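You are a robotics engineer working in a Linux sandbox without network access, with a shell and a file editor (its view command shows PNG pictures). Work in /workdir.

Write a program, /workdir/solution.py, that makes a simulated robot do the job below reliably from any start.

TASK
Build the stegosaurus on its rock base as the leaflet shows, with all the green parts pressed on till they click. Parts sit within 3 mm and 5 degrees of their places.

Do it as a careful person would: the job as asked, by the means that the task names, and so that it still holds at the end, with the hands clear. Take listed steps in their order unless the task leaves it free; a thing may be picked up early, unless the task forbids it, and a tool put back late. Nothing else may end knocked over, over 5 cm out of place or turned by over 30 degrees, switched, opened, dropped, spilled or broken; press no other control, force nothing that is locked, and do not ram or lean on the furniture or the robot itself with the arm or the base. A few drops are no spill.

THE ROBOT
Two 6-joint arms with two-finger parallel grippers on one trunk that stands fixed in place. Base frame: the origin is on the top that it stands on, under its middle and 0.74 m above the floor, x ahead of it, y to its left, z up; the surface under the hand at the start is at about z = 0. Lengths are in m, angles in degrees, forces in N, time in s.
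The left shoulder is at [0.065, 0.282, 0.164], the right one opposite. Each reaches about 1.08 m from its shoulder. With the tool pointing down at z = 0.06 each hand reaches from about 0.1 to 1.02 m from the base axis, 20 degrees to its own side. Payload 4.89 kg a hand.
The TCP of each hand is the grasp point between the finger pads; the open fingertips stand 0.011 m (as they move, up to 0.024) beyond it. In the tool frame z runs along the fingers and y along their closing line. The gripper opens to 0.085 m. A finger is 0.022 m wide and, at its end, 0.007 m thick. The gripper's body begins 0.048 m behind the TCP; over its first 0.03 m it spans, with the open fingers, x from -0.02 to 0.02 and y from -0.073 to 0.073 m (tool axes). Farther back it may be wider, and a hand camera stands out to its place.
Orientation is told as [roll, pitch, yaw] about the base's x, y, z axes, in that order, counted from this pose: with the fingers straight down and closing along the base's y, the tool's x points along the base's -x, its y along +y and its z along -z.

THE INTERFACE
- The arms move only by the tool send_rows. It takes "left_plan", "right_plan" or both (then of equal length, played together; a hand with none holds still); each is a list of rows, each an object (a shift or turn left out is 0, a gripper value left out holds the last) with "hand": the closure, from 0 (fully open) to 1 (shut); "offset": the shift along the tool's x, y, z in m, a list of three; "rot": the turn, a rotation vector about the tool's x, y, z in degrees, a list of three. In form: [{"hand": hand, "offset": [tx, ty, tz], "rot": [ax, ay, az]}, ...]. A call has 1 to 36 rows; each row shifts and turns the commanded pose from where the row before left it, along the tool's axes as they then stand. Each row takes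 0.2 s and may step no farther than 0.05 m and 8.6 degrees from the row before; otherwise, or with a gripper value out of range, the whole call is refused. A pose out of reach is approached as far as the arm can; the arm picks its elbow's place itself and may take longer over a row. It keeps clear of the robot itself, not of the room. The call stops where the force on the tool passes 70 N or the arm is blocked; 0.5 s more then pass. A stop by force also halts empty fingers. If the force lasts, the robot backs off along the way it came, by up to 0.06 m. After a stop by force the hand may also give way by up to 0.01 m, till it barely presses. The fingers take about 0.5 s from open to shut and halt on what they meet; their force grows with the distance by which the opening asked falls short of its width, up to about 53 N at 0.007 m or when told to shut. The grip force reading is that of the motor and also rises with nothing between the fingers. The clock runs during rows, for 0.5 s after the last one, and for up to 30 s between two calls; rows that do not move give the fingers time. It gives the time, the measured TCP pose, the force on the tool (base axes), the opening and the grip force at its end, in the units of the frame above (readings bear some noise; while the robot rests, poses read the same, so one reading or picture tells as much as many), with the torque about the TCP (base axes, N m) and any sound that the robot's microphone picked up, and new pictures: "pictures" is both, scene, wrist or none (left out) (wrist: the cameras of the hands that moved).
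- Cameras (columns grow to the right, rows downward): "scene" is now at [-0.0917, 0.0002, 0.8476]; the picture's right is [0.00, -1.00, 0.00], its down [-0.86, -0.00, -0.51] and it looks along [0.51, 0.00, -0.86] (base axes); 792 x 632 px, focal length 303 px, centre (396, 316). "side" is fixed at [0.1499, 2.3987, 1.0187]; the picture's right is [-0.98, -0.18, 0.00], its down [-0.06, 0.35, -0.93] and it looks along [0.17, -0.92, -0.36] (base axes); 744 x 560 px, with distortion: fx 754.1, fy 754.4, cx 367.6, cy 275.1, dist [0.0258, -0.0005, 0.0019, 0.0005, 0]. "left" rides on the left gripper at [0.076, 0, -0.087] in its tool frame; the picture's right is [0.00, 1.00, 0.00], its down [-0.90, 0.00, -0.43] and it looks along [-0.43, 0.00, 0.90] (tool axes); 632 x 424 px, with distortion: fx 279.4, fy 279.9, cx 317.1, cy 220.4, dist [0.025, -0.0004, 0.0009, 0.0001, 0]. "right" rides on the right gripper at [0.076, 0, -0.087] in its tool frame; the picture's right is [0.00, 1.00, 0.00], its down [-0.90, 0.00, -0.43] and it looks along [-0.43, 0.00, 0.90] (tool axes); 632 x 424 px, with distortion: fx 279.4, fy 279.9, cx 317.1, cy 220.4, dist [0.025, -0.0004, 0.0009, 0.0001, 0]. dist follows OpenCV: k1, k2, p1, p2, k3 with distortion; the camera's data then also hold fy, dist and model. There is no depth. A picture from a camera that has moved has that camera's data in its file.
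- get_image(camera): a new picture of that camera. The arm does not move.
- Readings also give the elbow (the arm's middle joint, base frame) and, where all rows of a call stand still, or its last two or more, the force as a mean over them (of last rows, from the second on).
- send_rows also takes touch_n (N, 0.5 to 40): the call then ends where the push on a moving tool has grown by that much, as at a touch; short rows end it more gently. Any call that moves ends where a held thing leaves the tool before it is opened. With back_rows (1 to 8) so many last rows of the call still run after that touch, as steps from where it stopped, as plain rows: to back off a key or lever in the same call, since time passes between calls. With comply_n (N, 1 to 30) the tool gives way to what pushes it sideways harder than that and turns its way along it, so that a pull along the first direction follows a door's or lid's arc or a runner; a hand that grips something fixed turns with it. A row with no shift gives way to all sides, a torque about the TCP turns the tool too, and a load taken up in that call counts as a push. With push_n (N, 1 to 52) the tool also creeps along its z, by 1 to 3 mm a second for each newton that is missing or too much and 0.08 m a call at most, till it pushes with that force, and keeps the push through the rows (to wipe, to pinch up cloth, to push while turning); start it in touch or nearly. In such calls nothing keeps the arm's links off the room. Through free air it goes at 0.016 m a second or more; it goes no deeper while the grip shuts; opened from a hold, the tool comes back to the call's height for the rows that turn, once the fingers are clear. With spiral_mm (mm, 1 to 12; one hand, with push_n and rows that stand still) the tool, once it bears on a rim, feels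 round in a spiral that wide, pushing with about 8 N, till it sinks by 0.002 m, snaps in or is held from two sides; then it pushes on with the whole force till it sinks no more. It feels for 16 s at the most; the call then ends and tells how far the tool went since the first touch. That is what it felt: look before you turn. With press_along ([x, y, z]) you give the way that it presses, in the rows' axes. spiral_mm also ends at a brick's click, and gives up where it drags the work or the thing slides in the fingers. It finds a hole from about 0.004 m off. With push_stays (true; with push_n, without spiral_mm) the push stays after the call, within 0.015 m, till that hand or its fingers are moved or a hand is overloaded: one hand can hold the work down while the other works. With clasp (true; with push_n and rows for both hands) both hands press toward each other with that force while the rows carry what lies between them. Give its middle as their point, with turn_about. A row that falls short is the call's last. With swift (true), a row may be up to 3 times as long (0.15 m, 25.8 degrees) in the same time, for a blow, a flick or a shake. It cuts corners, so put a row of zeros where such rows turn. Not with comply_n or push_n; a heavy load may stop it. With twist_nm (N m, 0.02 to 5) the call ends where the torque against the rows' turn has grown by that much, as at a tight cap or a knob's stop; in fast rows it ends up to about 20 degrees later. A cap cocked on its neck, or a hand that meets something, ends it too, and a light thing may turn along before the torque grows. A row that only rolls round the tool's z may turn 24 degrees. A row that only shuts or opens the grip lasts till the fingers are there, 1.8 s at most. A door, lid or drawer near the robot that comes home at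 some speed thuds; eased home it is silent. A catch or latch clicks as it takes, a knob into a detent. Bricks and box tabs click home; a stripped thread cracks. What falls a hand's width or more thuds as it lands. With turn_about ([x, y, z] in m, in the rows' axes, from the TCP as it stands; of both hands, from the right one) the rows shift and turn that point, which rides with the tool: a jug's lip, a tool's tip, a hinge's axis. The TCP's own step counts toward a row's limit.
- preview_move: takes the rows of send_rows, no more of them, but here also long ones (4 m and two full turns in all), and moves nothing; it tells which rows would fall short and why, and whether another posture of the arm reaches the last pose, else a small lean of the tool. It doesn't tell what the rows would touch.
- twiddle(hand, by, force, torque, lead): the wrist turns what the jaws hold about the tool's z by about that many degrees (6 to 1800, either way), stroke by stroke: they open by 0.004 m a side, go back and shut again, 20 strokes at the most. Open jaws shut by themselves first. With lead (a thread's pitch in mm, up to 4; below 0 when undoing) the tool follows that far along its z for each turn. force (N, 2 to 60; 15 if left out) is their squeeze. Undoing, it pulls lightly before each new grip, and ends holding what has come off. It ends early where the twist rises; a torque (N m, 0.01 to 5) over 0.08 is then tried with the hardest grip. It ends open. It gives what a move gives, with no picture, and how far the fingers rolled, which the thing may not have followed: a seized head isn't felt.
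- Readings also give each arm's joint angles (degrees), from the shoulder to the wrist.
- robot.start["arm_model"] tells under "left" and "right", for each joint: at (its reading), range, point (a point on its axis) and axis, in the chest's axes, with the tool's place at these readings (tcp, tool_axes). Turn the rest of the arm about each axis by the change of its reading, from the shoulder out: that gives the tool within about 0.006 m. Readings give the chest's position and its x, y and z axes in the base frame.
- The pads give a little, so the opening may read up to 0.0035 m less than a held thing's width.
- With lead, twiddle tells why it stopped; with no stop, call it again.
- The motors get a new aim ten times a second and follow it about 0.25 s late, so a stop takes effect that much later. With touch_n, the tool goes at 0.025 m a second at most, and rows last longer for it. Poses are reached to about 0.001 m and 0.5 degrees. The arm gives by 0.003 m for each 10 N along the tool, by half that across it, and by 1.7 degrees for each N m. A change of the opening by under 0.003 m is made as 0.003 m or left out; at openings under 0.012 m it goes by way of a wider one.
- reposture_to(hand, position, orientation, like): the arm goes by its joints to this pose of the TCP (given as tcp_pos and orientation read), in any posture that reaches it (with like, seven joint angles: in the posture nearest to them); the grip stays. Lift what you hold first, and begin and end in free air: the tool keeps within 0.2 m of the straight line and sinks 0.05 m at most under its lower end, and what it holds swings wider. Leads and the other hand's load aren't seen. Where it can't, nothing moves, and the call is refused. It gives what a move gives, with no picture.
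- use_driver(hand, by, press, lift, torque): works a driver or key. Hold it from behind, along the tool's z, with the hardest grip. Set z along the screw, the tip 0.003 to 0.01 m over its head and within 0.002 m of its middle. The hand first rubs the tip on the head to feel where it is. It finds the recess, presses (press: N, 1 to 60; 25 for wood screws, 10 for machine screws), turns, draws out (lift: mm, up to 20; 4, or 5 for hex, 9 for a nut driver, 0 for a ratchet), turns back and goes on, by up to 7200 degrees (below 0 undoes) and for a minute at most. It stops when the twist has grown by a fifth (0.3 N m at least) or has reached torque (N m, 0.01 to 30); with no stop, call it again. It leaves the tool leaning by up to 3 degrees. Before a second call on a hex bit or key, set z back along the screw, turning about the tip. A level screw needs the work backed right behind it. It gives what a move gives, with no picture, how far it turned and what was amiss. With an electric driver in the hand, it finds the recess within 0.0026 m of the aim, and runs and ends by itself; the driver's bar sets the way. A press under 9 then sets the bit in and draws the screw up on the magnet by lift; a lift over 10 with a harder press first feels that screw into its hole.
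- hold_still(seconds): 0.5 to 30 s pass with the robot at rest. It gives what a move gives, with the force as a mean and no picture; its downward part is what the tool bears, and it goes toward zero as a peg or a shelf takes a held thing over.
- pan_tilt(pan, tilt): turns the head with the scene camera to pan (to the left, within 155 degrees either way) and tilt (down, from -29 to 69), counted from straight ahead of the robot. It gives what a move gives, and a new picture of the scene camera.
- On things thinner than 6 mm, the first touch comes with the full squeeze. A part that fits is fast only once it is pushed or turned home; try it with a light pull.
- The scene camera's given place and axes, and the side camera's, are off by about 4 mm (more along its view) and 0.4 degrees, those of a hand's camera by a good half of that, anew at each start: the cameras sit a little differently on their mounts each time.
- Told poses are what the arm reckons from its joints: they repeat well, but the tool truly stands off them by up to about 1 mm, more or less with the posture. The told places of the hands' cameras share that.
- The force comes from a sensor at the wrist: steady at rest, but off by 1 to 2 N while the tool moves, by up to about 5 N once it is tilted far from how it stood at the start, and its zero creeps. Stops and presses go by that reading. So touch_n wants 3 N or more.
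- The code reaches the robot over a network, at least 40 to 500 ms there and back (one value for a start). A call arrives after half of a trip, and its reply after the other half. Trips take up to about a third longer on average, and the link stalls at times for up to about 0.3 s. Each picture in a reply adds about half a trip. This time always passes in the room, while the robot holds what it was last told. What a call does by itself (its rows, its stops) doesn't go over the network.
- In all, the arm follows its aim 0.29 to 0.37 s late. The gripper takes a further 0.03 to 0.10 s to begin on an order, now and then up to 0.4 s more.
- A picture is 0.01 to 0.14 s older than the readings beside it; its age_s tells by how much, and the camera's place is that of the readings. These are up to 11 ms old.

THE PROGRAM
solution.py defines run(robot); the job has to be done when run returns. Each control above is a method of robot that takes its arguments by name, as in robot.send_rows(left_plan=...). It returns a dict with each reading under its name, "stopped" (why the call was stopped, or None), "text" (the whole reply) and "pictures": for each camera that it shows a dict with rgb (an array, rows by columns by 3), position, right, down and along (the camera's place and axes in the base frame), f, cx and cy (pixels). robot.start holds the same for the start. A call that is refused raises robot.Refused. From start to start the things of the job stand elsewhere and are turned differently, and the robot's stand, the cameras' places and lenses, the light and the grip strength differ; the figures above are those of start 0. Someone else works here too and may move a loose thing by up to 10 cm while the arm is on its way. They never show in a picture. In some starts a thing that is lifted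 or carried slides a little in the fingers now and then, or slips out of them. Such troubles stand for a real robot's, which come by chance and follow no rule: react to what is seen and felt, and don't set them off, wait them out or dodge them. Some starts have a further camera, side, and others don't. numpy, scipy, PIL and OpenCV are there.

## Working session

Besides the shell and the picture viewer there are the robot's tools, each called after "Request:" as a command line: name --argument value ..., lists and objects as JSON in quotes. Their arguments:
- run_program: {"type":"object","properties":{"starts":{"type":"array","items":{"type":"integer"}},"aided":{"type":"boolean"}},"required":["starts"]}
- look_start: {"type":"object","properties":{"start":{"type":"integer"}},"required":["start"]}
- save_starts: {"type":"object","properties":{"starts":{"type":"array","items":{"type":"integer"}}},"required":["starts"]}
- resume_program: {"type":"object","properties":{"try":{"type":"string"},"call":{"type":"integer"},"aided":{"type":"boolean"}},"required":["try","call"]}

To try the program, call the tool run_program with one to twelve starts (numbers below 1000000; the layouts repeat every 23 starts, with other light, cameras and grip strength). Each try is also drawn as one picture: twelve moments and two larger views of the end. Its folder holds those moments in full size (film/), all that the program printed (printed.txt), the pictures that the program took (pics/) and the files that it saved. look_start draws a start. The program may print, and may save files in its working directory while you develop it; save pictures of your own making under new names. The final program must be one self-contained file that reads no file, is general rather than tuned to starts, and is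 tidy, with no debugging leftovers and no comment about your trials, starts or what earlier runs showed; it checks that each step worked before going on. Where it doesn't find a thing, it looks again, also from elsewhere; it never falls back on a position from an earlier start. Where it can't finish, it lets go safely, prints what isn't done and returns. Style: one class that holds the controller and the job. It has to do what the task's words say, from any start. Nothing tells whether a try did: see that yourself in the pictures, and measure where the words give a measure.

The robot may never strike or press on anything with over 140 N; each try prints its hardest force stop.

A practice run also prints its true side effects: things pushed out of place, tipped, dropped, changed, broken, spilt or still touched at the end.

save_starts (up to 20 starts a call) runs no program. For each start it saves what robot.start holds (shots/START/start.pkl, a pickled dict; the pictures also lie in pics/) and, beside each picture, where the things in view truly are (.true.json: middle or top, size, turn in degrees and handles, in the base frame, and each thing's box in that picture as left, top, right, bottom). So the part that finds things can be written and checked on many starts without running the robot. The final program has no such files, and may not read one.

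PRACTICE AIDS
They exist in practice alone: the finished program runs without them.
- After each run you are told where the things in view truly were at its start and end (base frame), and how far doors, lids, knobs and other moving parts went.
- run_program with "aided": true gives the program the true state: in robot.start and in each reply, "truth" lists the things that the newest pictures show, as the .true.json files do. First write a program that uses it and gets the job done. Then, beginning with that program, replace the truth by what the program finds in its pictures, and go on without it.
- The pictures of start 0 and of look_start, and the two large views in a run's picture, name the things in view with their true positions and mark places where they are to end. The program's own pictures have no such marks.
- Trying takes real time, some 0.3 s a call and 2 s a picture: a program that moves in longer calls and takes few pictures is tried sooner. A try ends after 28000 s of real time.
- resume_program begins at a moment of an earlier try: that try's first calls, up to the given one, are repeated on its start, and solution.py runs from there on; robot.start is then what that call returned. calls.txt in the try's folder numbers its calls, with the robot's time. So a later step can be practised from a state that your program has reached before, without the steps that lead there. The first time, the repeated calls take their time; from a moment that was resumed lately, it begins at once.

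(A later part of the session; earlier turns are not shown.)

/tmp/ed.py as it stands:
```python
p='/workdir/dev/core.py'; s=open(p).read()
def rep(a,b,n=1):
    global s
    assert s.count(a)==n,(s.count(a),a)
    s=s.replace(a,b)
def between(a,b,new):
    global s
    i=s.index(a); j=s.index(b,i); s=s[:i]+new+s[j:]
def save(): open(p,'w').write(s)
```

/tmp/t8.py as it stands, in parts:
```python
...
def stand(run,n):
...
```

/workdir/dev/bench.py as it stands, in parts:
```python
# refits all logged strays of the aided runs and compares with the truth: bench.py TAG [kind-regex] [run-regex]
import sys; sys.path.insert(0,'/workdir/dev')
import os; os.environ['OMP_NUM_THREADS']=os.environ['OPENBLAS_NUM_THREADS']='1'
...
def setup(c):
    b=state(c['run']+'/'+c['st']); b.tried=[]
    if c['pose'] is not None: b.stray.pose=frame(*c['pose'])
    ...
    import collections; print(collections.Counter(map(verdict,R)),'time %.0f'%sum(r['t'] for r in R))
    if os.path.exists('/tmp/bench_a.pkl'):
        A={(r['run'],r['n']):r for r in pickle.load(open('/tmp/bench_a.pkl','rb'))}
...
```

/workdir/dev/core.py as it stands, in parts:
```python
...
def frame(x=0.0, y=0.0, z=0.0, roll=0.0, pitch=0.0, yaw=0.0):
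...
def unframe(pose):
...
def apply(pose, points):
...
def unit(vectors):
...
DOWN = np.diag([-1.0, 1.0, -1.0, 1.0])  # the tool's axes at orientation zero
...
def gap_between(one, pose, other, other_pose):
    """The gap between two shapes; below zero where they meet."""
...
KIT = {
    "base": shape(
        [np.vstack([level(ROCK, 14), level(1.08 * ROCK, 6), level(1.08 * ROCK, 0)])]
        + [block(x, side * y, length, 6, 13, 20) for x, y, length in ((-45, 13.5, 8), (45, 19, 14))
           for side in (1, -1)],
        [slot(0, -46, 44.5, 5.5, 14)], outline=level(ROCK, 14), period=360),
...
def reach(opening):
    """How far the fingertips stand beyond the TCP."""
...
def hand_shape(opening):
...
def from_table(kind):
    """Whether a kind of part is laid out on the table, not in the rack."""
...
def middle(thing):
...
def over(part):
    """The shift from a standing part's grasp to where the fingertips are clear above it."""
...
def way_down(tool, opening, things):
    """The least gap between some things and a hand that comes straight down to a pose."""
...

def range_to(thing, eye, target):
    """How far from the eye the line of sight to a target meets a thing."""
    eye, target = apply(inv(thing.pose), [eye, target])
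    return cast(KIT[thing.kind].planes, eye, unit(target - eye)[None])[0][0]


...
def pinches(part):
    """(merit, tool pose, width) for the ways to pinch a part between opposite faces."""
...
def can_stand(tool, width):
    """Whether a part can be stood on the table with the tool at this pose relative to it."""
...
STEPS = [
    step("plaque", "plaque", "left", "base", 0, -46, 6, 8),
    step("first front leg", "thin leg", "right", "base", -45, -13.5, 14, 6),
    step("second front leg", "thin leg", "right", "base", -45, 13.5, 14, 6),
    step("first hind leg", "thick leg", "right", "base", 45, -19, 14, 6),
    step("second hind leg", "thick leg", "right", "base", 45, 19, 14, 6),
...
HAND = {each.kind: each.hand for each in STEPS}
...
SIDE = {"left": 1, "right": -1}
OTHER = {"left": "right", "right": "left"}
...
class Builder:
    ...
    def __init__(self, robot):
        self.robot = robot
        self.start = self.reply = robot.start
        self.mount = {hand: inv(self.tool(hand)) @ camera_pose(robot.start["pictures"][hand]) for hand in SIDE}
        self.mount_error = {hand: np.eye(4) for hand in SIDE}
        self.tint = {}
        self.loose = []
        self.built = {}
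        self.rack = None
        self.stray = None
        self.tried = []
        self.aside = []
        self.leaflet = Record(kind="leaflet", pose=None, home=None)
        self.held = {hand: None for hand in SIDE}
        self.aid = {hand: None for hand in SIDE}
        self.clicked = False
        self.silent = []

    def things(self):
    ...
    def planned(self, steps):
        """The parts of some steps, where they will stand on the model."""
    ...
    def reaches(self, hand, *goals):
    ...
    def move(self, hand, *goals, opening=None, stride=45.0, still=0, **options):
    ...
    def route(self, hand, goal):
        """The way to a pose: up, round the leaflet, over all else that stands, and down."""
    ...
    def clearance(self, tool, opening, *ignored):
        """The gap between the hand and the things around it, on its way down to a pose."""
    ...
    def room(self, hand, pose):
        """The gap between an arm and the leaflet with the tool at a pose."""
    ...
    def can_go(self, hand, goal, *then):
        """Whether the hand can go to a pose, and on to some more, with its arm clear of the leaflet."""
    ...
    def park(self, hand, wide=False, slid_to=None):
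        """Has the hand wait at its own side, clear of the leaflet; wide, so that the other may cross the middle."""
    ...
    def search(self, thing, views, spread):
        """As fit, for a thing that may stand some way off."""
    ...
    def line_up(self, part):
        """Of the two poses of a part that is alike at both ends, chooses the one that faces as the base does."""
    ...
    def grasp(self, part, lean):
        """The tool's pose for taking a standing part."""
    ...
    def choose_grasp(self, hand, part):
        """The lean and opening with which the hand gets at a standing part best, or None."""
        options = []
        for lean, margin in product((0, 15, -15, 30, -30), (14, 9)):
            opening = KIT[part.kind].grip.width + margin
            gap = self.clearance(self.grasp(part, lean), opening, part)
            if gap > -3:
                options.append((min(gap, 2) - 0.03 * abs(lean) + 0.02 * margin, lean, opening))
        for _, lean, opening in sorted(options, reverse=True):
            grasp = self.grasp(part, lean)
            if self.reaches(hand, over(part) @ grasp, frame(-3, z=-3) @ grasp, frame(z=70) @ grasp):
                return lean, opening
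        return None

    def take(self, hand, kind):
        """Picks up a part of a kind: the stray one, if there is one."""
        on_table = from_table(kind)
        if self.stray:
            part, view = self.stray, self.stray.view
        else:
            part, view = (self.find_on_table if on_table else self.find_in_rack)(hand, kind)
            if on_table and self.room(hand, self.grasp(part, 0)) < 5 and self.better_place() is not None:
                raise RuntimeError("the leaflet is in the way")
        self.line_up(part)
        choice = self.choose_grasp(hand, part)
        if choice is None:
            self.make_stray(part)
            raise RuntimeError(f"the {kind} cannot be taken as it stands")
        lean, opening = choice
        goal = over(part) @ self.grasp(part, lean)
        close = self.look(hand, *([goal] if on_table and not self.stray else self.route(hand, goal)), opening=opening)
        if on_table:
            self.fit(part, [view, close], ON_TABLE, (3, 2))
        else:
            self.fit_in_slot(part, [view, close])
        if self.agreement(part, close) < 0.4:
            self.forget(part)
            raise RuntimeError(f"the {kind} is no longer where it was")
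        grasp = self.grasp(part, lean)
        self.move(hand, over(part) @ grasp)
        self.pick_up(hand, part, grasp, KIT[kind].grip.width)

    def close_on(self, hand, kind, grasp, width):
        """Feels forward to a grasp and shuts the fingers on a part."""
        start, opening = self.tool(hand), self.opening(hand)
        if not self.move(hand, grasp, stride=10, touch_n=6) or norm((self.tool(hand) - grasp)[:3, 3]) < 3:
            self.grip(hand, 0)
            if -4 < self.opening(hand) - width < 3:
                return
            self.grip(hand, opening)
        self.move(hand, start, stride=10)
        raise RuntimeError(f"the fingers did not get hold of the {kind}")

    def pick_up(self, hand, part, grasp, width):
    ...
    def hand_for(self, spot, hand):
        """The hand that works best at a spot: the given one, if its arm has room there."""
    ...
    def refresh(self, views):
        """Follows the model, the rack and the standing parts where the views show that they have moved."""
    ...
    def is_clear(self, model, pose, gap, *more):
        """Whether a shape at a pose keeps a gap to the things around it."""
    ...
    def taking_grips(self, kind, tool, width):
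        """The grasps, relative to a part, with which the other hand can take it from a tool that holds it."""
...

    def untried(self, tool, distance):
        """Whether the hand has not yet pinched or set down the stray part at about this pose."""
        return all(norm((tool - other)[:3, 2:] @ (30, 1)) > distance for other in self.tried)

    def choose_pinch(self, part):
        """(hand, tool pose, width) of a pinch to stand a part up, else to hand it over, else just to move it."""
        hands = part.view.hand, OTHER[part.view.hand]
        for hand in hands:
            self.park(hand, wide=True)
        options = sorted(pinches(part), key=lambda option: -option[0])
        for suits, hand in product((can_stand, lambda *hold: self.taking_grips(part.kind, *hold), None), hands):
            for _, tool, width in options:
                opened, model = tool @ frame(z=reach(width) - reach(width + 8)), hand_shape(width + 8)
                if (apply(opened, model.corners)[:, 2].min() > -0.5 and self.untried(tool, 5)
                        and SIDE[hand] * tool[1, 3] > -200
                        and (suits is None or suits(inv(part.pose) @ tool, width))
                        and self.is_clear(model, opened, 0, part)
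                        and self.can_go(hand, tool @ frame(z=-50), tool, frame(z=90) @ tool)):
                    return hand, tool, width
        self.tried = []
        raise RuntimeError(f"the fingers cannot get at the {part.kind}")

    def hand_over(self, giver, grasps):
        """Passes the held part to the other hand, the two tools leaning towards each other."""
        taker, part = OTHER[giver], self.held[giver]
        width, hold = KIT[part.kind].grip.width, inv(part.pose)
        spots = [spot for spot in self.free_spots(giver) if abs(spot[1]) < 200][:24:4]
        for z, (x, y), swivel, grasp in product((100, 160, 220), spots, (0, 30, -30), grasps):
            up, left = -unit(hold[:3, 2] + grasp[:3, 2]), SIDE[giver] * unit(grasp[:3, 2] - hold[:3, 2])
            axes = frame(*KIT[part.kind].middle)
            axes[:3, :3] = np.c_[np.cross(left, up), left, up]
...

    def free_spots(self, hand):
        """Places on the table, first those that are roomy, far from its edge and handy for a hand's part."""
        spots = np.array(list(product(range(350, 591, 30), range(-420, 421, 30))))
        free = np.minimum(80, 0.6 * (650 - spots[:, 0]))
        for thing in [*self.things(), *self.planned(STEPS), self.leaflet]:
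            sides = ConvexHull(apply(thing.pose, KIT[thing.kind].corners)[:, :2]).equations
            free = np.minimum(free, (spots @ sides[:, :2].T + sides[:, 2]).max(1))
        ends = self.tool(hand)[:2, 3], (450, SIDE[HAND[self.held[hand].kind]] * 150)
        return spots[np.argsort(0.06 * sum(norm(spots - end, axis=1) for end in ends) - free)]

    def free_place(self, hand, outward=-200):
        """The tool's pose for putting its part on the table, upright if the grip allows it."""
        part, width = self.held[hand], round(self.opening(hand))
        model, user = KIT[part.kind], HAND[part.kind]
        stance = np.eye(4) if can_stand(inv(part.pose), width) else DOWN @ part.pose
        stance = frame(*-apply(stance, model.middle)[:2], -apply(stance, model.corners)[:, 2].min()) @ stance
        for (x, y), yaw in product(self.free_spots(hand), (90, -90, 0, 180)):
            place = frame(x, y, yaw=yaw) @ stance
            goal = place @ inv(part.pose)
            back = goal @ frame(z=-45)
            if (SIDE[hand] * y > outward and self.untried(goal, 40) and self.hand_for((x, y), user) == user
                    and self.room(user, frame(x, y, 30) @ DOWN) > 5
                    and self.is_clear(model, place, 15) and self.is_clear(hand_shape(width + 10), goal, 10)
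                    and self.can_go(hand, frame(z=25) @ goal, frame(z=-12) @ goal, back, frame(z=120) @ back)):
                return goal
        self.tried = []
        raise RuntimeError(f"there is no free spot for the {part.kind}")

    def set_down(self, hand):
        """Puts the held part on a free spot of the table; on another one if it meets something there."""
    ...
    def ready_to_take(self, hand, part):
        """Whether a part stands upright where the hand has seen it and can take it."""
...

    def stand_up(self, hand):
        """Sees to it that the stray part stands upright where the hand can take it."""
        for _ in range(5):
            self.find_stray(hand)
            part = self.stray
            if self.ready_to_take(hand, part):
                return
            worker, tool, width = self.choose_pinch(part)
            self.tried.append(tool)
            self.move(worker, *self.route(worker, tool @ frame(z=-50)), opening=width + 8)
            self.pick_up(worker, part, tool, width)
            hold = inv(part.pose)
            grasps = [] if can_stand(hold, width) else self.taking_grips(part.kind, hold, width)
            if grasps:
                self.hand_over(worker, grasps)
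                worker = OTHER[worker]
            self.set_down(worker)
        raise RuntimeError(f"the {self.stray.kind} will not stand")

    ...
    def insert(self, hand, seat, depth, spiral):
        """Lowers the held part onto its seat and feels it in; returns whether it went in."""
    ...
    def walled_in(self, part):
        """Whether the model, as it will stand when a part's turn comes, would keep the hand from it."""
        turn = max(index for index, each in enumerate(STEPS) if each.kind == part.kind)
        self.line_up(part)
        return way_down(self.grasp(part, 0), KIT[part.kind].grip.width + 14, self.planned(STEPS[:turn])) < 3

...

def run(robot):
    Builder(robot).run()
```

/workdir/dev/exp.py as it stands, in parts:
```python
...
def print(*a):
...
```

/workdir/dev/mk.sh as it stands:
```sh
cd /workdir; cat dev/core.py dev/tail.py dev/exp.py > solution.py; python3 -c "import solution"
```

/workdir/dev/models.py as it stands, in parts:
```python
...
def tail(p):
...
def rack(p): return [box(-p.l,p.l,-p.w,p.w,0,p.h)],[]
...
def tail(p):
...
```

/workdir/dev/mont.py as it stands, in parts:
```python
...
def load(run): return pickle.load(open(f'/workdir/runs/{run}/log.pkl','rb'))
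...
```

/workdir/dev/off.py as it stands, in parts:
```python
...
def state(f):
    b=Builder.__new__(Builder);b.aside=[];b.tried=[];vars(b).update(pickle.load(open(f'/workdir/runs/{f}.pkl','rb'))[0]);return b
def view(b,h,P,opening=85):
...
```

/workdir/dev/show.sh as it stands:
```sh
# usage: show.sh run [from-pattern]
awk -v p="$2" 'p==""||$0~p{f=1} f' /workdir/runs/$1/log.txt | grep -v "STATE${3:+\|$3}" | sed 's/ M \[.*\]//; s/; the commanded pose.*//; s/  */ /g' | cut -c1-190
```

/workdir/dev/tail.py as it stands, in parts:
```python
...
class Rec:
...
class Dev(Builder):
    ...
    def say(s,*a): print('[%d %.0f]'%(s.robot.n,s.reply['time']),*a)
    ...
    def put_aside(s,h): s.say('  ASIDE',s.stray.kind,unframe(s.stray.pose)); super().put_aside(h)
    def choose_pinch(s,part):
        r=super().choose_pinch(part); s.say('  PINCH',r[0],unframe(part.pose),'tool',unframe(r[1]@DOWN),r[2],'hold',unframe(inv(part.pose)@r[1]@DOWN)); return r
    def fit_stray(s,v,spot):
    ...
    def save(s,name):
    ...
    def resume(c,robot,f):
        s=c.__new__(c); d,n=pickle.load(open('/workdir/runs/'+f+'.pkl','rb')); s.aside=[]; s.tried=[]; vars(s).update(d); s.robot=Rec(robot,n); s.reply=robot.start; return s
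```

```bash
cd /workdir && cat > /tmp/e4.py <<'E'
exec(open('/tmp/ed.py').read())
rep('''        if self.stray:
            self.failed.append(middle(part))
''','')
rep('''        self.tried = []
        self.aside = []''','''        self.tried = []
        self.missed = []
        self.aside = []''')
rep('''        self.tried = []
        for attempt in range(12):''','''        self.tried, self.missed = [], []
        for attempt in range(12):''')
rep('''def range_to(thing''','''def count_near(tool, others, distance):
    """How many of some other poses of the tool put the fingertips at about the same place."""
    return sum(norm((tool - other)[:3, 2:] @ (30, 1)) < distance for other in others)


def range_to(thing''')
rep('''            if self.reaches(hand, over(part) @ grasp, frame(-3, z=-3) @ grasp, frame(z=70) @ grasp):
''','''            if (count_near(grasp, self.missed, 8) < 2
                    and self.reaches(hand, over(part) @ grasp, frame(-3, z=-3) @ grasp, frame(z=70) @ grasp)):
''')
rep('''        self.move(hand, start, stride=10)
        raise RuntimeError(f"the fingers did not''','''        self.missed.append(grasp)
        self.move(hand, start, stride=10)
        raise RuntimeError(f"the fingers did not''')
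between('    def untried(self','    def hand_over','''    def choose_pinch(self, part, hands):
        """(hand, tool pose, width) of a pinch to stand a part up, else to hand it over, else to move it; or None."""
        if not all(self.is_clear(KIT[part.kind], frame(z=z) @ part.pose, -2) for z in (25, 50, 75)):
            return None
        options = sorted(pinches(part), key=lambda option: -option[0])
        for suits, hand in product((can_stand, lambda *hold: self.taking_grips(part.kind, *hold), None), hands):
            for _, tool, width in options:
                opened, model = tool @ frame(z=reach(width) - reach(width + 8)), hand_shape(width + 8)
                if (apply(opened, model.corners)[:, 2].min() > -0.5 and not count_near(tool, self.tried, 7)
                        and SIDE[hand] * tool[1, 3] > -200
                        and (suits is None or suits(inv(part.pose) @ tool, width))
                        and self.is_clear(model, opened, 0, part) and self.clearance(opened, width + 8) > -1
                        and self.can_go(hand, tool @ frame(z=-50), tool, frame(z=90) @ tool)):
                    return hand, tool, width
        return None

    def choose_shove(self, part, hands):
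        """(hand, first pose, last pose) for pushing a part along with shut fingers, to where there is more room."""
        model, fingers, centre = KIT[part.kind], hand_shape(0), middle(part)
        corners = apply(part.pose, model.corners)
        ways = np.array([frame(yaw=yaw)[:3, 0] for yaw in range(0, 360, 20)])
        ends = centre[:2] + 60 * ways[:, :2]
        stances = [frame(yaw=turn) @ frame(pitch=lean) @ frame(yaw=spin - turn) @ DOWN for lean in (0, 25, 45)
                   for turn in range(0, 360 if lean else 1, 45) for spin in (0, 90, -90, 180)]
        for _, (x, y), way in sorted(zip(-self.floor_room(ends), ends, ways), key=lambda option: option[0]):
            if not (300 < x < 630 and abs(y) < 460
                    and all(self.is_clear(model, frame(*k * way) @ part.pose, -2) for k in (15, 30, 45, 60))):
                continue
            behind = centre + way * (((corners - centre) @ way).min() - 16)
            for stance, hand in product(stances, hands):
                first = frame(*behind[:2]) @ stance @ frame(z=-reach(0))
                first[2, 3] += max(corners[:, 2].min(), 0) + 1.5 - apply(first, fingers.corners)[:, 2].min()
                last = frame(*68 * way) @ first
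                before, after = first @ frame(z=-60), last @ frame(z=-60)
                if (SIDE[hand] * first[1, 3] > -200 and not count_near(first, self.tried, 7)
                        and self.is_clear(fingers, first, 0.5, part)
                        and all(self.is_clear(fingers, frame(*k * way) @ first, 0.5) for k in (23, 46, 68))
                        and self.clearance(before, 0) > 2 and self.clearance(after, 0) > 2
                        and self.can_go(hand, before, first, last, after)):
                    return hand, first, last
        self.tried = []
        raise RuntimeError(f"the fingers cannot get at the {part.kind}")

    def shove(self, hand, first, last):
        self.tried.append(first)
        self.move(hand, *self.route(hand, first @ frame(z=-60)), opening=0)
        if not self.move(hand, first, stride=10, touch_n=5):
            self.move(hand, last, stride=5, touch_n=5)
            self.stray.pose = frame(*(self.tool(hand) - first)[:2, 3]) @ self.stray.pose
        self.move(hand, self.tool(hand) @ frame(z=-60), stride=12)

''')
between('    def free_spots(self','''        ends = self.tool(hand)[:2, 3], (450''','''    def floor_room(self, spots):
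        """How far some spots on the table are from its edge and from all that stands or will stand on it."""
        free = np.minimum(80, 0.6 * (650 - spots[:, 0]))
        for thing in [*self.things(), *self.planned(STEPS), self.leaflet]:
            sides = ConvexHull(apply(thing.pose, KIT[thing.kind].corners)[:, :2]).equations
            free = np.minimum(free, (spots @ sides[:, :2].T + sides[:, 2]).max(1))
        return free

    def free_spots(self, hand):
        """Places on the table, first those that are roomy and handy for a hand's part."""
        spots = np.array(list(product(range(350, 591, 30), range(-420, 421, 30))))
''')
rep('''for end in ends) - free)]''','''for end in ends) - self.floor_room(spots))]''')
rep('''self.untried(goal, 40) and self.hand_for((x, y), user) == user
                    and self.room(''','''not count_near(goal, self.tried, 40)
                    and self.hand_for((x, y), user) == user and self.room(''')
between('''            worker, tool, width = self.choose_pinch(part)
''','''        raise RuntimeError(f"the {self.stray.kind} will not stand")''','''            hands = part.view.hand, OTHER[part.view.hand]
            for each in hands:
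                self.park(each, wide=True)
            pinch = self.choose_pinch(part, hands)
            if pinch:
                self.set_right(part, *pinch)
            else:
                self.shove(*self.choose_shove(part, hands))
''')
rep('''    def stand_up(self, hand):''','''    def set_right(self, part, hand, tool, width):
        """Pinches a part and sets it down, by way of the other hand if that will make it stand."""
        self.tried.append(tool)
        self.move(hand, *self.route(hand, tool @ frame(z=-50)), opening=width + 8)
        self.pick_up(hand, part, tool, width)
        hold = inv(part.pose)
        grasps = [] if can_stand(hold, width) else self.taking_grips(part.kind, hold, width)
        if grasps:
            self.hand_over(hand, grasps)
        self.set_down(OTHER[hand] if grasps else hand)

    def stand_up(self, hand):''')
save()
s=open('/workdir/dev/tail.py').read()
s=s.replace('''    def choose_pinch(s,part):
        r=super().choose_pinch(part); s.say(''','''    def shove(s,h,a,b): s.say('  SHOVE',h,unframe(a@DOWN),unframe(b@DOWN)); super().shove(h,a,b); s.say('  set',unframe(s.stray.pose))
    def choose_pinch(s,part,hands):
        r=super().choose_pinch(part,hands); r and s.say(''').replace("s.tried=[];","s.tried=[]; s.missed=[];")
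open('/workdir/dev/tail.py','w').write(s)
s=open('/workdir/dev/off.py').read().replace("b.tried=[];","b.tried=[];b.missed=[];"); open('/workdir/dev/off.py','w').write(s)
E
python3 /tmp/e4.py; awk 'length>120{print FILENAME": "FNR}' dev/core.py; grep -n "untried" dev/core.py
cat > /tmp/t11.py <<'E'
import sys; sys.path.insert(0,'/workdir/dev')
from bench import *
R=pickle.load(open('/tmp/bench_a.pkl','rb'))
R=[r for r in R if r['run']>'035' and r['share']>.6 and r['err']<3.5]+[dict(r,fit=np.array([287.45,-89.97,17.6,43.86,-2.03,85.67])) for r in R if r['run']=='035_start21' and r['n']==381]
def one(c):
    b,V=setup(c); b.refresh(V); b.reaches=lambda *a:True; p=b.stray; p.pose=frame(*c['fit']); p.view=V[0]; t=time.time()
    hands=V[0].hand,OTHER[V[0].hand]
    if b.ready_to_take(HAND[p.kind],p): out='ready'
    else:
        r=b.choose_pinch(p,hands)
        if r: hold=inv(p.pose)@r[1]; out='pinch '+('stand' if can_stand(hold,r[2]) else 'hand' if b.taking_grips(p.kind,hold,r[2]) else 'MOVE')
        else:
            try: h,a,z=b.choose_shove(p,hands); out='SHOVE %s %s -> %s'%(h,unframe(a@DOWN).round(),z[:2,3].round())
            except RuntimeError as e: out='NONE'
    return '%s %d %s %s: %s %.0fs'%(c['run'],c['n'],c['kind'],c['fit'].round(),out,time.time()-t)
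L=Pool(2).map(one,R,1)
for l in L:
    if re.search('MOVE|SHOVE|NONE',l): print(re.sub(' +',' ',l))
print([ (k,sum(k in l for l in L)) for k in ('ready','pinch stand','pinch hand','MOVE','SHOVE','NONE')])
E
time python3 /tmp/t11.py
```

```text
1406:    def untried(self, tool, distance):
1419:                if (apply(opened, model.corners)[:, 2].min() > -0.5 and self.untried(tool, 5)
1479:            if (SIDE[hand] * y > outward and self.untried(goal, 40) and self.hand_for((x, y), user) == userTraceback (most recent call last):
  File "/tmp/e4.py", line 2, in <module>
    rep('''        if self.stray:
    ~~~^^^^^^^^^^^^^^^^^^^^^^^^^^
                self.failed.append(middle(part))
                ^^^^^^^^^^^^^^^^^^^^^^^^^^^^^^^^
    ''','')
    ^^^^^^^
  File "<string>", line 4, in rep
AssertionError: (0, '        if self.stray:\n            self.failed.append(middle(part))\n')
multiprocessing.pool.RemoteTraceback: 
"""
Traceback (most recent call last):
  File "/tmp/t11.py", line 10, in one
    r=b.choose_pinch(p,hands)
TypeError: Builder.choose_pinch() takes 2 positional arguments but 3 were given
"""

The above exception was the direct cause of the following exception:

Traceback (most recent call last):
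  File "/tmp/t11.py", line 16, in <module>
    L=Pool(2).map(one,R,1)
TypeError: Builder.choose_pinch() takes 2 positional arguments but 3 were given

real	0m44.976s
user	1m15.629s
sys	0m2.539s
```

```bash
cd /workdir && grep -n "def groupings\|def same_thing\|def fit_to_blobs\|self.failed\|may lie on top\|share + 0.1 \|elif self.stray" dev/core.py; python3 /tmp/e3.py 2>&1 | tail -5; grep -n -A3 "self.move(hand, over(part) @ grasp)" dev/core.py
```

```text
483:def same_thing(groups, spot, radius):
1240:        self.move(hand, over(part) @ grasp)
1241-        if self.stray:
1242-            self.failed.append(middle(part))
1243-        self.pick_up(hand, part, grasp, KIT[kind].grip.width)
```

```bash
cd /workdir && python3 /tmp/e4.py && awk 'length>120{print FILENAME": "FNR}' dev/core.py; grep -n "untried\|self.failed" dev/core.py; time python3 /tmp/t11.py
```

```text
035_start12 1069 spike [475. 74. 3. 4. 90. -26.]: pinch MOVE 2s
035_start19 1211 spike [561. 404. 14. 56. 89. 95.]: pinch MOVE 1s
035_start30 119 plaque [ 530. 88. 24. -180. 0. -91.]: pinch MOVE 32s
035_start30 867 pink plate [473. 296. 2. -90. 0. 114.]: pinch MOVE 2s
035_start43 170 thin leg [ 527. -136. 29. 128. 0. 54.]: pinch MOVE 20s
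035_start6 684 yellow plate [ 574. 113. 19. -178. -71. 80.]: NONE 27s
[('ready', 67), ('pinch stand', 25), ('pinch hand', 25), ('MOVE', 5), ('SHOVE', 0), ('NONE', 1)]
real	1m52.309s
user	3m13.271s
sys	0m4.105s
```

```bash
cd /workdir && cat > /tmp/t12.py <<'E'
import sys; sys.path.insert(0,'/workdir/dev')
from bench import *
R=pickle.load(open('/tmp/bench_a.pkl','rb'))
c=[r for r in R if r['run']=='035_start6' and r['n']==684][0]
b,V=setup(c); b.refresh(V); b.reaches=lambda *a:True; p=b.stray; p.pose=frame(*c['fit']); p.view=V[0]; m=KIT[p.kind]
print(middle(p),apply(p.pose,m.corners).round(), unframe(b.rack.pose),unframe(b.built['base'].pose))
print([b.is_clear(m,frame(z=z)@p.pose,-2) for z in (0,25,50,75)], len(list(pinches(p))))
for t in b.things(): print(t.kind,'%.0f'%gap_between(m,p.pose,KIT[t.kind],t.pose),end='; ')
cv2.imwrite('/tmp/m.png',np.hstack([np.clip(v.image[...,::-1],0,255).astype(np.uint8) for v in V]))
E
python3 /tmp/t12.py; sh dev/show.sh 035_start6 "^.684" "agree\|stock\|best\|  fit\|push" | head -12
```

```text
[576.28 129.57  13.12] [[578. 124.  20.]
 [573. 125.  20.]
 [580. 136.  23.]
 [575. 137.  23.]
 [580. 146.   9.]
 [577. 146.   9.]
 [578. 121.  11.]
 [573. 122.  11.]
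 [579. 128.   1.]
 [574. 129.   1.]
 [580. 145.   6.]
 [577. 145.   6.]
 [577. 115.  23.]
 [572. 115.  23.]
 [578. 124.  20.]
 [573. 125.  20.]
 [576. 112.  14.]
 [571. 112.  14.]
 [578. 121.  11.]
 [573. 122.  11.]] [583.5  282.3    1.73  -0.36   0.27 -94.05] [496.46  -1.13   0.67   0.24   0.23  80.15]
[True, True, True, True] 1060
spike 213; spike 209; pink plate 112; yellow plate 69; base 18; plaque 93; thin leg 144; thin leg 147; thick leg 57; thick leg 66; belly 50; back 69; neck 181; tail 43; head 259; orange plate 156; red plate 116; orange plate 81; pink plate 231; rack 1; [684 1375] STRAY yellow plate [577.7 131.41 10. ] 0.91 [ 574.03 113.45 18.66 -178.34 -71.18 80.32] left mid [576.28 129.57 13.12]
[687 1382] PINCH left [ 574.03 113.45 18.66 -178.34 -71.18 80.32] tool [574.69 117.59 26.03 -0.53 0. -98.11] 5 hold [ 8.32 -0. 1.6 -180. 71.19 -180. ]
[690 1390] TEXT left stopped in row 5 (left hand): the force on the tool changed by as much as was asked
[691 1391] closed left w 5 open 13.7 off [ -0.1 0.16 -50.68 0.07 -0.1 0.09]
yellow neck plate, attempt 2: the fingers did not get hold of the yellow plate
[697 1399] STANDUP
[704 1413] STRAY yellow plate [576.28 129.57 13.12] 0.83 [ 574.24 113.58 18.46 -178.27 -71.54 80.42] left mid [576.44 129.75 13.01]
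[707 1420] PINCH left [ 574.24 113.58 18.46 -178.27 -71.54 80.42] tool [575.01 117.75 37.92 -0.55 0. -97.94] 5 hold [ 19.8 0. -2.15 -180. 71.55 -180. ]
[710 1428] TEXT left stopped in row 5 (left hand): the force on the tool changed by as much as was asked
[711 1430] closed left w 5 open 12.7 off [ -0.28 -1.43 -46.87 0.05 0.2 -0.04]
yellow neck plate, attempt 3: the fingers did not get hold of the yellow plate
[717 1438] STANDUP
```

View /tmp/m.png

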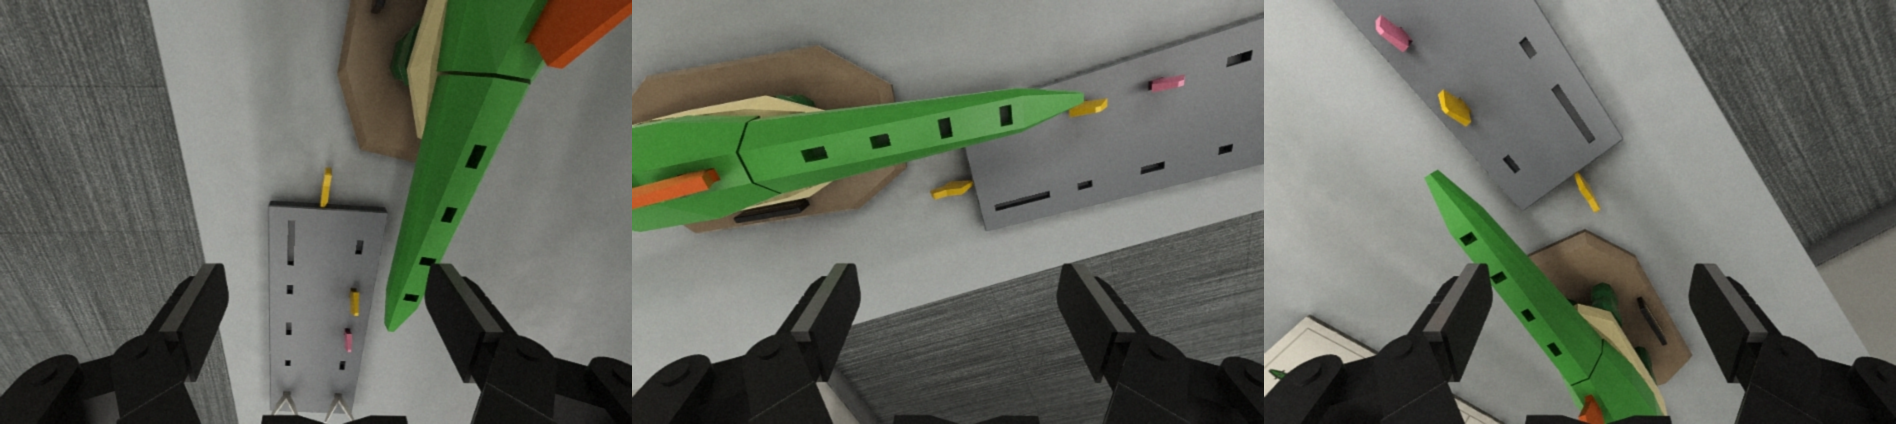

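```bash
cd /workdir && cat > /tmp/e5.py <<'E'
exec(open('/tmp/ed.py').read())
between('''        ways = np.array([frame(yaw=yaw)[:3, 0]''','''        self.tried = []
        raise RuntimeError(f"the fingers cannot get at''','''        shifts = np.array([length * frame(yaw=yaw)[:3, 0] for length in (65, 30) for yaw in range(0, 360, 20)])
        stances = [frame(yaw=turn) @ frame(pitch=lean) @ frame(yaw=spin - turn) @ DOWN for lean in (0, 25, 45)
                   for turn in range(0, 360 if lean else 1, 45) for spin in (0, 90, -90, 180)]
        for shift in shifts[np.argsort(-self.floor_room((centre + shifts)[:, :2]))]:
            x, y, _ = centre + shift
            path = [frame(*share * shift) for share in (0.3, 0.7, 1)]
            if not (300 < x < 630 and abs(y) < 460
                    and all(self.is_clear(model, on @ part.pose, -0.3 * model.radius) for on in path)):
                continue
            behind = centre + unit(shift) * (((corners - centre) @ unit(shift)).min() - 16)
            for stance, hand in product(stances, hands):
                first = frame(*behind[:2]) @ stance @ frame(z=-reach(0))
                first[2, 3] += max(corners[:, 2].min(), 0) + 1.5 - apply(first, fingers.corners)[:, 2].min()
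                last = path[-1] @ first
                before, after = first @ frame(z=-60), last @ frame(z=-60)
                if (SIDE[hand] * first[1, 3] > -200 and not count_near(first, self.tried, 7)
                        and self.is_clear(fingers, first, 0.5, part)
                        and all(self.is_clear(fingers, on @ first, 0.5) for on in path)
                        and self.clearance(before, 0) > 2 and self.clearance(after, 0) > 2
                        and self.can_go(hand, before, first, last, after)):
                    return hand, first, last
''')
save()
E
python3 /tmp/e5.py; cat > /tmp/t13.py <<'E'
import sys; sys.path.insert(0,'/workdir/dev')
from bench import *
R=pickle.load(open('/tmp/bench_a.pkl','rb'))
for run,n,fit in (('035_start6',684,None),('035_start12',1069,None),('035_start12',987,(487,65,3,-1,-90,156)),('035_start21',381,(287.45,-89.97,17.6,43.86,-2.03,85.67)),('035_start37',810,None),('035_start30',867,None)):
    c=[r for r in R if r['run']==run and r['n']==n][0]
    b,V=setup(c); b.refresh(V); b.reaches=lambda *a:True; p=b.stray; p.pose=frame(*(fit or c['fit'])); p.view=V[0]; hands=V[0].hand,OTHER[V[0].hand]; t=time.time()
    r=b.choose_pinch(p,hands); print(run,n,p.kind,middle(p).round(),'ready',b.ready_to_take(HAND[p.kind],p),'pinch',r and (r[0],unframe(r[1]@DOWN).round(),r[2]))
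    try: h,a,z=b.choose_shove(p,hands); print('    SHOVE %s %s -> %s'%(h,unframe(a@DOWN).round(),z[:2,3].round()),'%.0fs'%(time.time()-t))
    except RuntimeError as e: print('    NONE','%.0fs'%(time.time()-t))
E
python3 /tmp/t13.py; cat > /tmp/t14.py <<'E'
import sys; sys.path.insert(0,'/workdir/dev')
from off import *
import glob,core,core_v6
# standard grasps: clearance with the old and the new hand model
for run in sorted(glob.glob('/workdir/runs/03[12]_start*')):
    run=run.split('/')[-1]; out=[]
    try: b=state(run+'/first_front_leg')
    except Exception: continue
    b.reaches=lambda *a:True
    for p in b.loose:
        b.line_up(p); c=b.choose_grasp(HAND[p.kind],p)
        if c is None or c[0]!=0: out.append((p.kind,c))
    w=[p.kind for p in b.loose if not from_table(p.kind) and b.walled_in(p)]
    print(run,out,'walled',w)
E
python3 /tmp/t14.py; grep -c ASIDE runs/03[12]*/log.txt | tr '\n' ' '
```

```text
035_start6 684 yellow plate [576. 130.  13.] ready False pinch None
    SHOVE left [564. 144.  31. -18.  17.  -3.] -> [592. 134.] 27s
035_start12 1069 spike [491.  65.   3.] ready False pinch ('left', array([ 506.,   58.,   25.,    0.,    0., -178.]), 31)
    SHOVE left [468.  77.  29.   0.  25.   0.] -> [530.  55.] 3s
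035_start12 987 spike [503.  57.   3.] ready False pinch ('left', array([488.,  64.,  28.,  -0., -20., 155.]), 8)
    SHOVE left [481.  69.  29.   0.  25.   0.] -> [509.  59.] 0s
035_start21 381 belly [298. -91.  28.] ready False pinch ('right', array([ 310., -100.,   43.,   43.,    0.,   85.]), 55)
    NONE 2s
035_start37 810 yellow plate [562.  85.  17.] ready False pinch ('left', array([565., 106.,  40.,   4.,  20.,  88.]), 5)
    SHOVE left [589.  92.  30. -18.  17.  -3.] -> [559.  92.] 2s
035_start30 867 pink plate [460. 290.   2.] ready False pinch ('left', array([450., 290.,  25.,   0.,   0., -11.]), 16)
    SHOVE left [453. 305.  29.  35. -30. -10.] -> [441. 241.] 3s
031_start21 [] walled []
031_start3 [] walled ['yellow plate', 'yellow plate', 'orange plate']
031_start6 [] walled ['orange plate']
031_start9 [] walled ['orange plate']
032_start24 [] walled []
032_start25 [('belly', (-30, 70))] walled []
032_start30 [] walled []
032_start33 [] walled []
032_start34 [] walled []
032_start36 [] walled []
032_start37 [] walled ['orange plate']
032_start40 [] walled ['orange plate']
032_start41 [] walled []
032_start42 [] walled []
032_start45 [] walled []
runs/031_start21/log.txt:0 runs/031_start3/log.txt:1 runs/031_start6/log.txt:1 runs/031_start9/log.txt:1 runs/032_start24/log.txt:0 runs/032_start25/log.txt:0 runs/032_start30/log.txt:0 runs/032_start33/log.txt:0 runs/032_start34/log.txt:0 runs/032_start36/log.txt:0 runs/032_start37/log.txt:1 runs/032_start40/log.txt:1 runs/032_start41/log.txt:0 runs/032_start42/log.txt:0 runs/032_start43/log.txt:0 runs/032_start45/log.txt:0 
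```

```bash
cd /workdir && cat > /tmp/t14.py <<'E'
import sys; sys.path.insert(0,'/workdir/dev')
from off import *
import glob
for run in sorted(glob.glob('/workdir/runs/03[12]_start*')+glob.glob('/workdir/runs/028_start*')):
    run=run.split('/')[-1]; out=[]
    try: b=state(run+'/first_front_leg')
    except Exception: continue
    for p in b.loose:
        if from_table(p.kind): continue
        turn=max(i for i,e in enumerate(STEPS) if e.kind==p.kind); b.line_up(p)
        g=[way_down(b.grasp(p,l),5+m,b.planned(STEPS[:turn])) for l,m in ((0,14),(0,9),(15,9),(-15,9),(30,9),(-30,9))]
        if g[0]<8: out.append((p.kind,np.round(g,1)))
    if out: print(run,out)
b=state('032_start25/first_front_leg'); p=[p for p in b.loose if p.kind=='belly'][0]; print(unframe(p.pose),[(l,round(b.clearance(b.grasp(p,l),70,p),1)) for l in (0,15,-15,30,-30)])
for t in b.things()+[b.leaflet]: print(t.kind,round(way_down(b.grasp(p,0),70,[t])),end='; ')
E
python3 /tmp/t14.py; sh dev/show.sh 032_start25 "===== belly" | grep grasp | head -1
```

```text
028_start3 [('orange plate', array([-18.5, -18.5, -18.2, -17.9, -17.2, -17.3])), ('yellow plate', array([  1.4,   1.4, -15. ,  12.6, -18.9,  12.1]))]
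028_start6 [('orange plate', array([-17.6, -17.6, -17.4, -17.1, -19.2, -13.1]))]
028_start9 [('orange plate', array([-16.6, -17. , -16.8, -10.2, -17.6,  -3.8]))]
031_start3 [('yellow plate', array([  1.1,   1.1, -13. ,  12.7, -18.2,  14.4])), ('yellow plate', array([  0.9,   0.9, -14.3,   6.9, -17.9,   7.2])), ('orange plate', array([-17.9, -17.9, -17.7, -17.3, -18.3, -17.2]))]
031_start6 [('orange plate', array([-18. , -18. , -17.2, -17.1, -19.2, -12.7]))]
031_start9 [('orange plate', array([-16.2, -16.7, -17.1, -11.4, -16.8,  -4.2]))]
032_start37 [('orange plate', array([-12.3, -13.7, -13.7, -11.7, -13.8,  -9.7])), ('yellow plate', array([  4.8,   4.8,  -8.7,  10.2, -11.5,   8.7]))]
032_start40 [('orange plate', array([-16.9, -16.9, -17.4,  -4.9, -18.6,   1.6]))]
[ 545.41 -379.77    0.67   -0.08    0.13   87.88] [(0, np.float64(-3.4)), (15, np.float64(-3.0)), (-15, np.float64(-0.7)), (30, np.float64(-1.6)), (-30, np.float64(2.3))]
tail 512; thick leg 34; thick leg 127; thin leg -3; thin leg 98; head 26; back 37; neck 140; belly 7; spike 642; spike 667; pink plate 596; orange plate 616; red plate 542; pink plate 575; yellow plate 502; yellow plate 527; orange plate 479; base 163; plaque 233; rack 428; leaflet 170; [131 251] grasp (0, 70) gap 25.8
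```

```bash
cd /workdir && cat > /tmp/e6.py <<'E'
exec(open('/tmp/ed.py').read())
rep('''self.planned(STEPS[:turn])) < 3''','''self.planned(STEPS[:turn])) < 0.5''')
rep('''(min(gap, 2) - 0.03 * abs(lean) + 0.02 * margin''','''(min(gap, 1.2) - 0.03 * abs(lean) + 0.02 * margin''')
save()
E
python3 /tmp/e6.py; cp dev/core.py dev/core_v7.py
python3 - <<'E'
s=open('/workdir/dev/exp_rec.py').read()
s=s[:s.index('def run(robot)')]+'''class Sh(Drop):
    chance=1; shoved=None
    def ready_to_take(s,h,p): return s.shoved==len(s.built) and super().ready_to_take(h,p)
    def choose_pinch(s,p,hands):
        if s.shoved!=len(s.built): s.shoved=len(s.built); return None
        return super().choose_pinch(p,hands)
def run(robot):
    t=time.time(); b=Sh(Rec(robot)); k=int(robot.start['left_tcp_pos'][0]*1e4+robot.start['pictures']['left']['rgb'].sum()%1000); b.rng=np.random.default_rng(k)
    del STEPS[2:]
    b.run(); print('real %.0f s'%(time.time()-t))
'''
open('/workdir/dev/exp.py','w').write(s)
E
sh dev/mk.sh; rm -f log.txt
```

```text
(no output)
```

Request:
run_program --starts '[5,12,17,21]' --aided true

```text
start 5: the program ran to its end; ended at 436 s after 230 calls; force stops 0; side effects: none; picture: runs/036_start5/film.png
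truly, at the start (base frame, m): rock base middle [0.485, -0.06, 0.011], turned 118.0 degrees; model belly middle [0.541, -0.377, 0.016], turned 84.0 degrees; red back plate middle [0.564, 0.282, 0.03], turned 99.0 degrees; orange back plate middle [0.519, 0.174, 0.026], turned 99.0 degrees; orange back plate middle [0.497, 0.322, 0.026], turned 99.0 degrees; yellow back plate middle [0.571, 0.232, 0.023], turned 99.0 degrees; pink back plate middle [0.504, 0.273, 0.02], turned 99.0 degrees; yellow back plate middle [0.512, 0.223, 0.023], turned 99.0 degrees; pink back plate middle [0.556, 0.331, 0.02], turned 99.0 degrees; tail spike middle [0.489, 0.372, 0.024], turned 99.0 degrees; tail spike middle [0.549, 0.381, 0.024], turned 99.0 degrees; title plaque middle [0.579, 0.183, 0.018], turned 99.0 degrees; thin leg middle [0.631, -0.284, 0.022], turned 92.0 degrees; thin leg middle [0.605, -0.374, 0.022], turned 90.0 degrees; thick leg middle [0.643, -0.329, 0.022], turned 103.0 degrees; thick leg middle [0.65, -0.416, 0.022], turned 91.0 degrees
truly, at the end (base frame, m): rock base middle [0.485, -0.06, 0.011], turned 118.0 degrees; model belly middle [0.541, -0.377, 0.016], turned 84.0 degrees; red back plate middle [0.564, 0.282, 0.03], turned 99.0 degrees; orange back plate middle [0.519, 0.174, 0.026], turned 99.0 degrees; orange back plate middle [0.497, 0.322, 0.026], turned 99.0 degrees; yellow back plate middle [0.571, 0.232, 0.023], turned 99.0 degrees; pink back plate middle [0.504, 0.273, 0.02], turned 99.0 degrees; yellow back plate middle [0.512, 0.223, 0.023], turned 99.0 degrees; pink back plate middle [0.556, 0.331, 0.02], turned 99.0 degrees; tail spike middle [0.489, 0.372, 0.024], turned 99.0 degrees; tail spike middle [0.549, 0.381, 0.024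], turned 99.0 degrees; title plaque middle [0.524, -0.041, 0.019], turned 118.0 degrees; thin leg middle [0.517, -0.095, 0.036], turned 118.0 degrees; thin leg middle [0.409, -0.421, 0.022], turned 90.0 degrees; thick leg middle [0.643, -0.329, 0.022], turned 103.0 degrees; thick leg middle [0.65, -0.416, 0.022], turned 91.0 degrees
plaque, attempt 1: forced drop
first front leg, attempt 1: forced drop
first front leg, attempt 2: the stray thin leg is not to be seen
The stegosaurus is built.
real 345 s

start 12: the program ran to its end; ended at 734 s after 374 calls; force stops 0; side effects: none; picture: runs/036_start12/film.png
truly, at the start (base frame, m): rock base middle [0.471, -0.081, 0.011], turned 101.0 degrees; model belly middle [0.537, -0.325, 0.016], turned 94.0 degrees; red back plate middle [0.572, 0.256, 0.03], turned 108.0 degrees; orange back plate middle [0.545, 0.143, 0.026], turned 108.0 degrees; orange back plate middle [0.499, 0.286, 0.026], turned 108.0 degrees; yellow back plate middle [0.587, 0.208, 0.023], turned 108.0 degrees; pink back plate middle [0.514, 0.238, 0.02], turned 108.0 degrees; yellow back plate middle [0.53, 0.19, 0.023], turned 108.0 degrees; pink back plate middle [0.557, 0.304, 0.02], turned 108.0 degrees; tail spike middle [0.484, 0.333, 0.024], turned 108.0 degrees; tail spike middle [0.541, 0.351, 0.024], turned 108.0 degrees; title plaque middle [0.602, 0.161, 0.018], turned 108.0 degrees; thin leg middle [0.593, -0.143, 0.022], turned 62.0 degrees; thin leg middle [0.596, -0.31, 0.022], turned 89.0 degrees; thick leg middle [0.648, -0.316, 0.022], turned 118.0 degrees; thick leg middle [0.474, -0.416, 0.022], turned 79.0 degrees
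truly, at the end (base frame, m): rock base middle [0.47, -0.08, 0.011], turned 101.0 degrees; model belly middle [0.537, -0.325, 0.016], turned 94.0 degrees; red back plate middle [0.572, 0.256, 0.03], turned 108.0 degrees; orange back plate middle [0.545, 0.143, 0.026], turned 108.0 degrees; orange back plate middle [0.5, 0.286, 0.026], turned 108.0 degrees; yellow back plate middle [0.587, 0.209, 0.023], turned 108.0 degrees; pink back plate middle [0.515, 0.238, 0.02], turned 108.0 degrees; yellow back plate middle [0.53, 0.19, 0.023], turned 108.0 degrees; pink back plate middle [0.557, 0.304, 0.02], turned 108.0 degrees; tail spike middle [0.484, 0.333, 0.024], turned 108.0 degrees; tail spike middle [0.542, 0.351, 0.024], turned 108.0 degrees; title plaque middle [0.514, -0.073, 0.019], turned 101.0 degrees; thin leg middle [0.593, -0.143, 0.022], turned 62.0 degrees; thin leg middle [0.49, -0.123, 0.036], turned -79.0 degrees; thick leg middle [0.648, -0.316, 0.022], turned 118.0 degrees; thick leg middle [0.474, -0.416, 0.022], turned 79.0 degrees
plaque, attempt 1: the plaque is no longer where it was
plaque, attempt 2: the plaque is no longer where it was
plaque, attempt 3: the plaque is no longer where it was
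plaque, attempt 4: the plaque is no longer where it was
plaque, attempt 5: the plaque is no longer where it was
plaque, attempt 6: the plaque is no longer where it was
plaque, attempt 7: the plaque is no longer where it was
plaque, attempt 8: the plaque is no longer where it was
plaque, attempt 9: the plaque is no longer where it was
plaque, attempt 10: forced drop
first front leg, attempt 1: forced drop
first front leg, attempt 2: forced drop
The stegosaurus is built.
real 583 s

start 17: the program ran to its end; ended at 273 s after 138 calls; force stops 0; side effects: none; picture: runs/036_start17/film.png
truly, at the start (base frame, m): rock base middle [0.501, -0.064, 0.011], turned 107.0 degrees; model belly middle [0.533, -0.367, 0.016], turned 96.0 degrees; red back plate middle [0.524, 0.239, 0.03], turned 91.0 degrees; orange back plate middle [0.466, 0.138, 0.026], turned 91.0 degrees; orange back plate middle [0.463, 0.288, 0.026], turned 91.0 degrees; yellow back plate middle [0.525, 0.189, 0.023], turned 91.0 degrees; pink back plate middle [0.464, 0.238, 0.02], turned 91.0 degrees; yellow back plate middle [0.465, 0.188, 0.023], turned 91.0 degrees; pink back plate middle [0.523, 0.289, 0.02], turned 91.0 degrees; tail spike middle [0.462, 0.338, 0.024], turned 91.0 degrees; tail spike middle [0.522, 0.339, 0.024], turned 91.0 degrees; title plaque middle [0.526, 0.139, 0.018], turned 91.0 degrees; thin leg middle [0.602, -0.234, 0.022], turned 98.0 degrees; thin leg middle [0.624, -0.322, 0.022], turned 93.0 degrees; thick leg middle [0.65, -0.205, 0.022], turned 71.0 degrees; thick leg middle [0.603, -0.482, 0.022], turned 98.0 degrees
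truly, at the end (base frame, m): rock base middle [0.499, -0.064, 0.011], turned 107.0 degrees; model belly middle [0.533, -0.367, 0.016], turned 96.0 degrees; red back plate middle [0.524, 0.239, 0.03], turned 91.0 degrees; orange back plate middle [0.467, 0.138, 0.026], turned 91.0 degrees; orange back plate middle [0.463, 0.288, 0.026], turned 91.0 degrees; yellow back plate middle [0.525, 0.189, 0.023], turned 91.0 degrees; pink back plate middle [0.464, 0.238, 0.02], turned 91.0 degrees; yellow back plate middle [0.466, 0.188, 0.023], turned 91.0 degrees; pink back plate middle [0.523, 0.289, 0.02], turned 91.0 degrees; tail spike middle [0.462, 0.338, 0.024], turned 91.0 degrees; tail spike middle [0.522, 0.339, 0.024], turned 91.0 degrees; title plaque middle [0.541, -0.052, 0.019], turned 106.0 degrees; thin leg middle [0.602, -0.234, 0.022], turned 98.0 degrees; thin leg middle [0.523, -0.105, 0.036], turned 107.0 degrees; thick leg middle [0.65, -0.205, 0.022], turned 71.0 degrees; thick leg middle [0.603, -0.482, 0.022], turned 98.0 degrees
first front leg, attempt 1: forced drop
The stegosaurus is built.
real 255 s

start 21: the program ran to its end; ended at 479 s after 237 calls; force stops 0; side effects: none; picture: runs/036_start21/film.png
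truly, at the start (base frame, m): rock base middle [0.465, -0.049, 0.011], turned 114.0 degrees; model belly middle [0.518, -0.373, 0.016], turned 93.0 degrees; red back plate middle [0.561, 0.282, 0.03], turned 92.0 degrees; orange back plate middle [0.504, 0.18, 0.026], turned 92.0 degrees; orange back plate middle [0.5, 0.33, 0.026], turned 92.0 degrees; yellow back plate middle [0.563, 0.232, 0.023], turned 92.0 degrees; pink back plate middle [0.501, 0.28, 0.02], turned 92.0 degrees; yellow back plate middle [0.503, 0.23, 0.023], turned 92.0 degrees; pink back plate middle [0.56, 0.331, 0.02], turned 92.0 degrees; tail spike middle [0.498, 0.38, 0.024], turned 92.0 degrees; tail spike middle [0.558, 0.381, 0.024], turned 92.0 degrees; title plaque middle [0.564, 0.182, 0.018], turned 92.0 degrees; thin leg middle [0.643, -0.182, 0.022], turned 60.0 degrees; thin leg middle [0.658, -0.399, 0.022], turned 101.0 degrees; thick leg middle [0.582, -0.3, 0.022], turned 74.0 degrees; thick leg middle [0.58, -0.446, 0.022], turned 100.0 degrees
truly, at the end (base frame, m): rock base middle [0.465, -0.049, 0.011], turned 114.0 degrees; model belly middle [0.518, -0.373, 0.016], turned 93.0 degrees; red back plate middle [0.561, 0.282, 0.03], turned 92.0 degrees; orange back plate middle [0.504, 0.18, 0.026], turned 92.0 degrees; orange back plate middle [0.5, 0.33, 0.026], turned 92.0 degrees; yellow back plate middle [0.563, 0.232, 0.023], turned 92.0 degrees; pink back plate middle [0.501, 0.28, 0.02], turned 92.0 degrees; yellow back plate middle [0.503, 0.23, 0.023], turned 92.0 degrees; pink back plate middle [0.56, 0.332, 0.02], turned 92.0 degrees; tail spike middle [0.498, 0.38, 0.024], turned 92.0 degrees; tail spike middle [0.558, 0.382, 0.024], turned 92.0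 degrees; title plaque middle [0.505, -0.032, 0.019], turned 114.0 degrees; thin leg middle [0.494, -0.086, 0.036], turned 114.0 degrees; thin leg middle [0.658, -0.399, 0.022], turned 101.0 degrees; thick leg middle [0.582, -0.3, 0.022], turned 74.0 degrees; thick leg middle [0.58, -0.446, 0.022], turned 100.0 degrees
plaque, attempt 1: forced drop
first front leg, attempt 1: forced drop
The stegosaurus is built.
real 392 s
```

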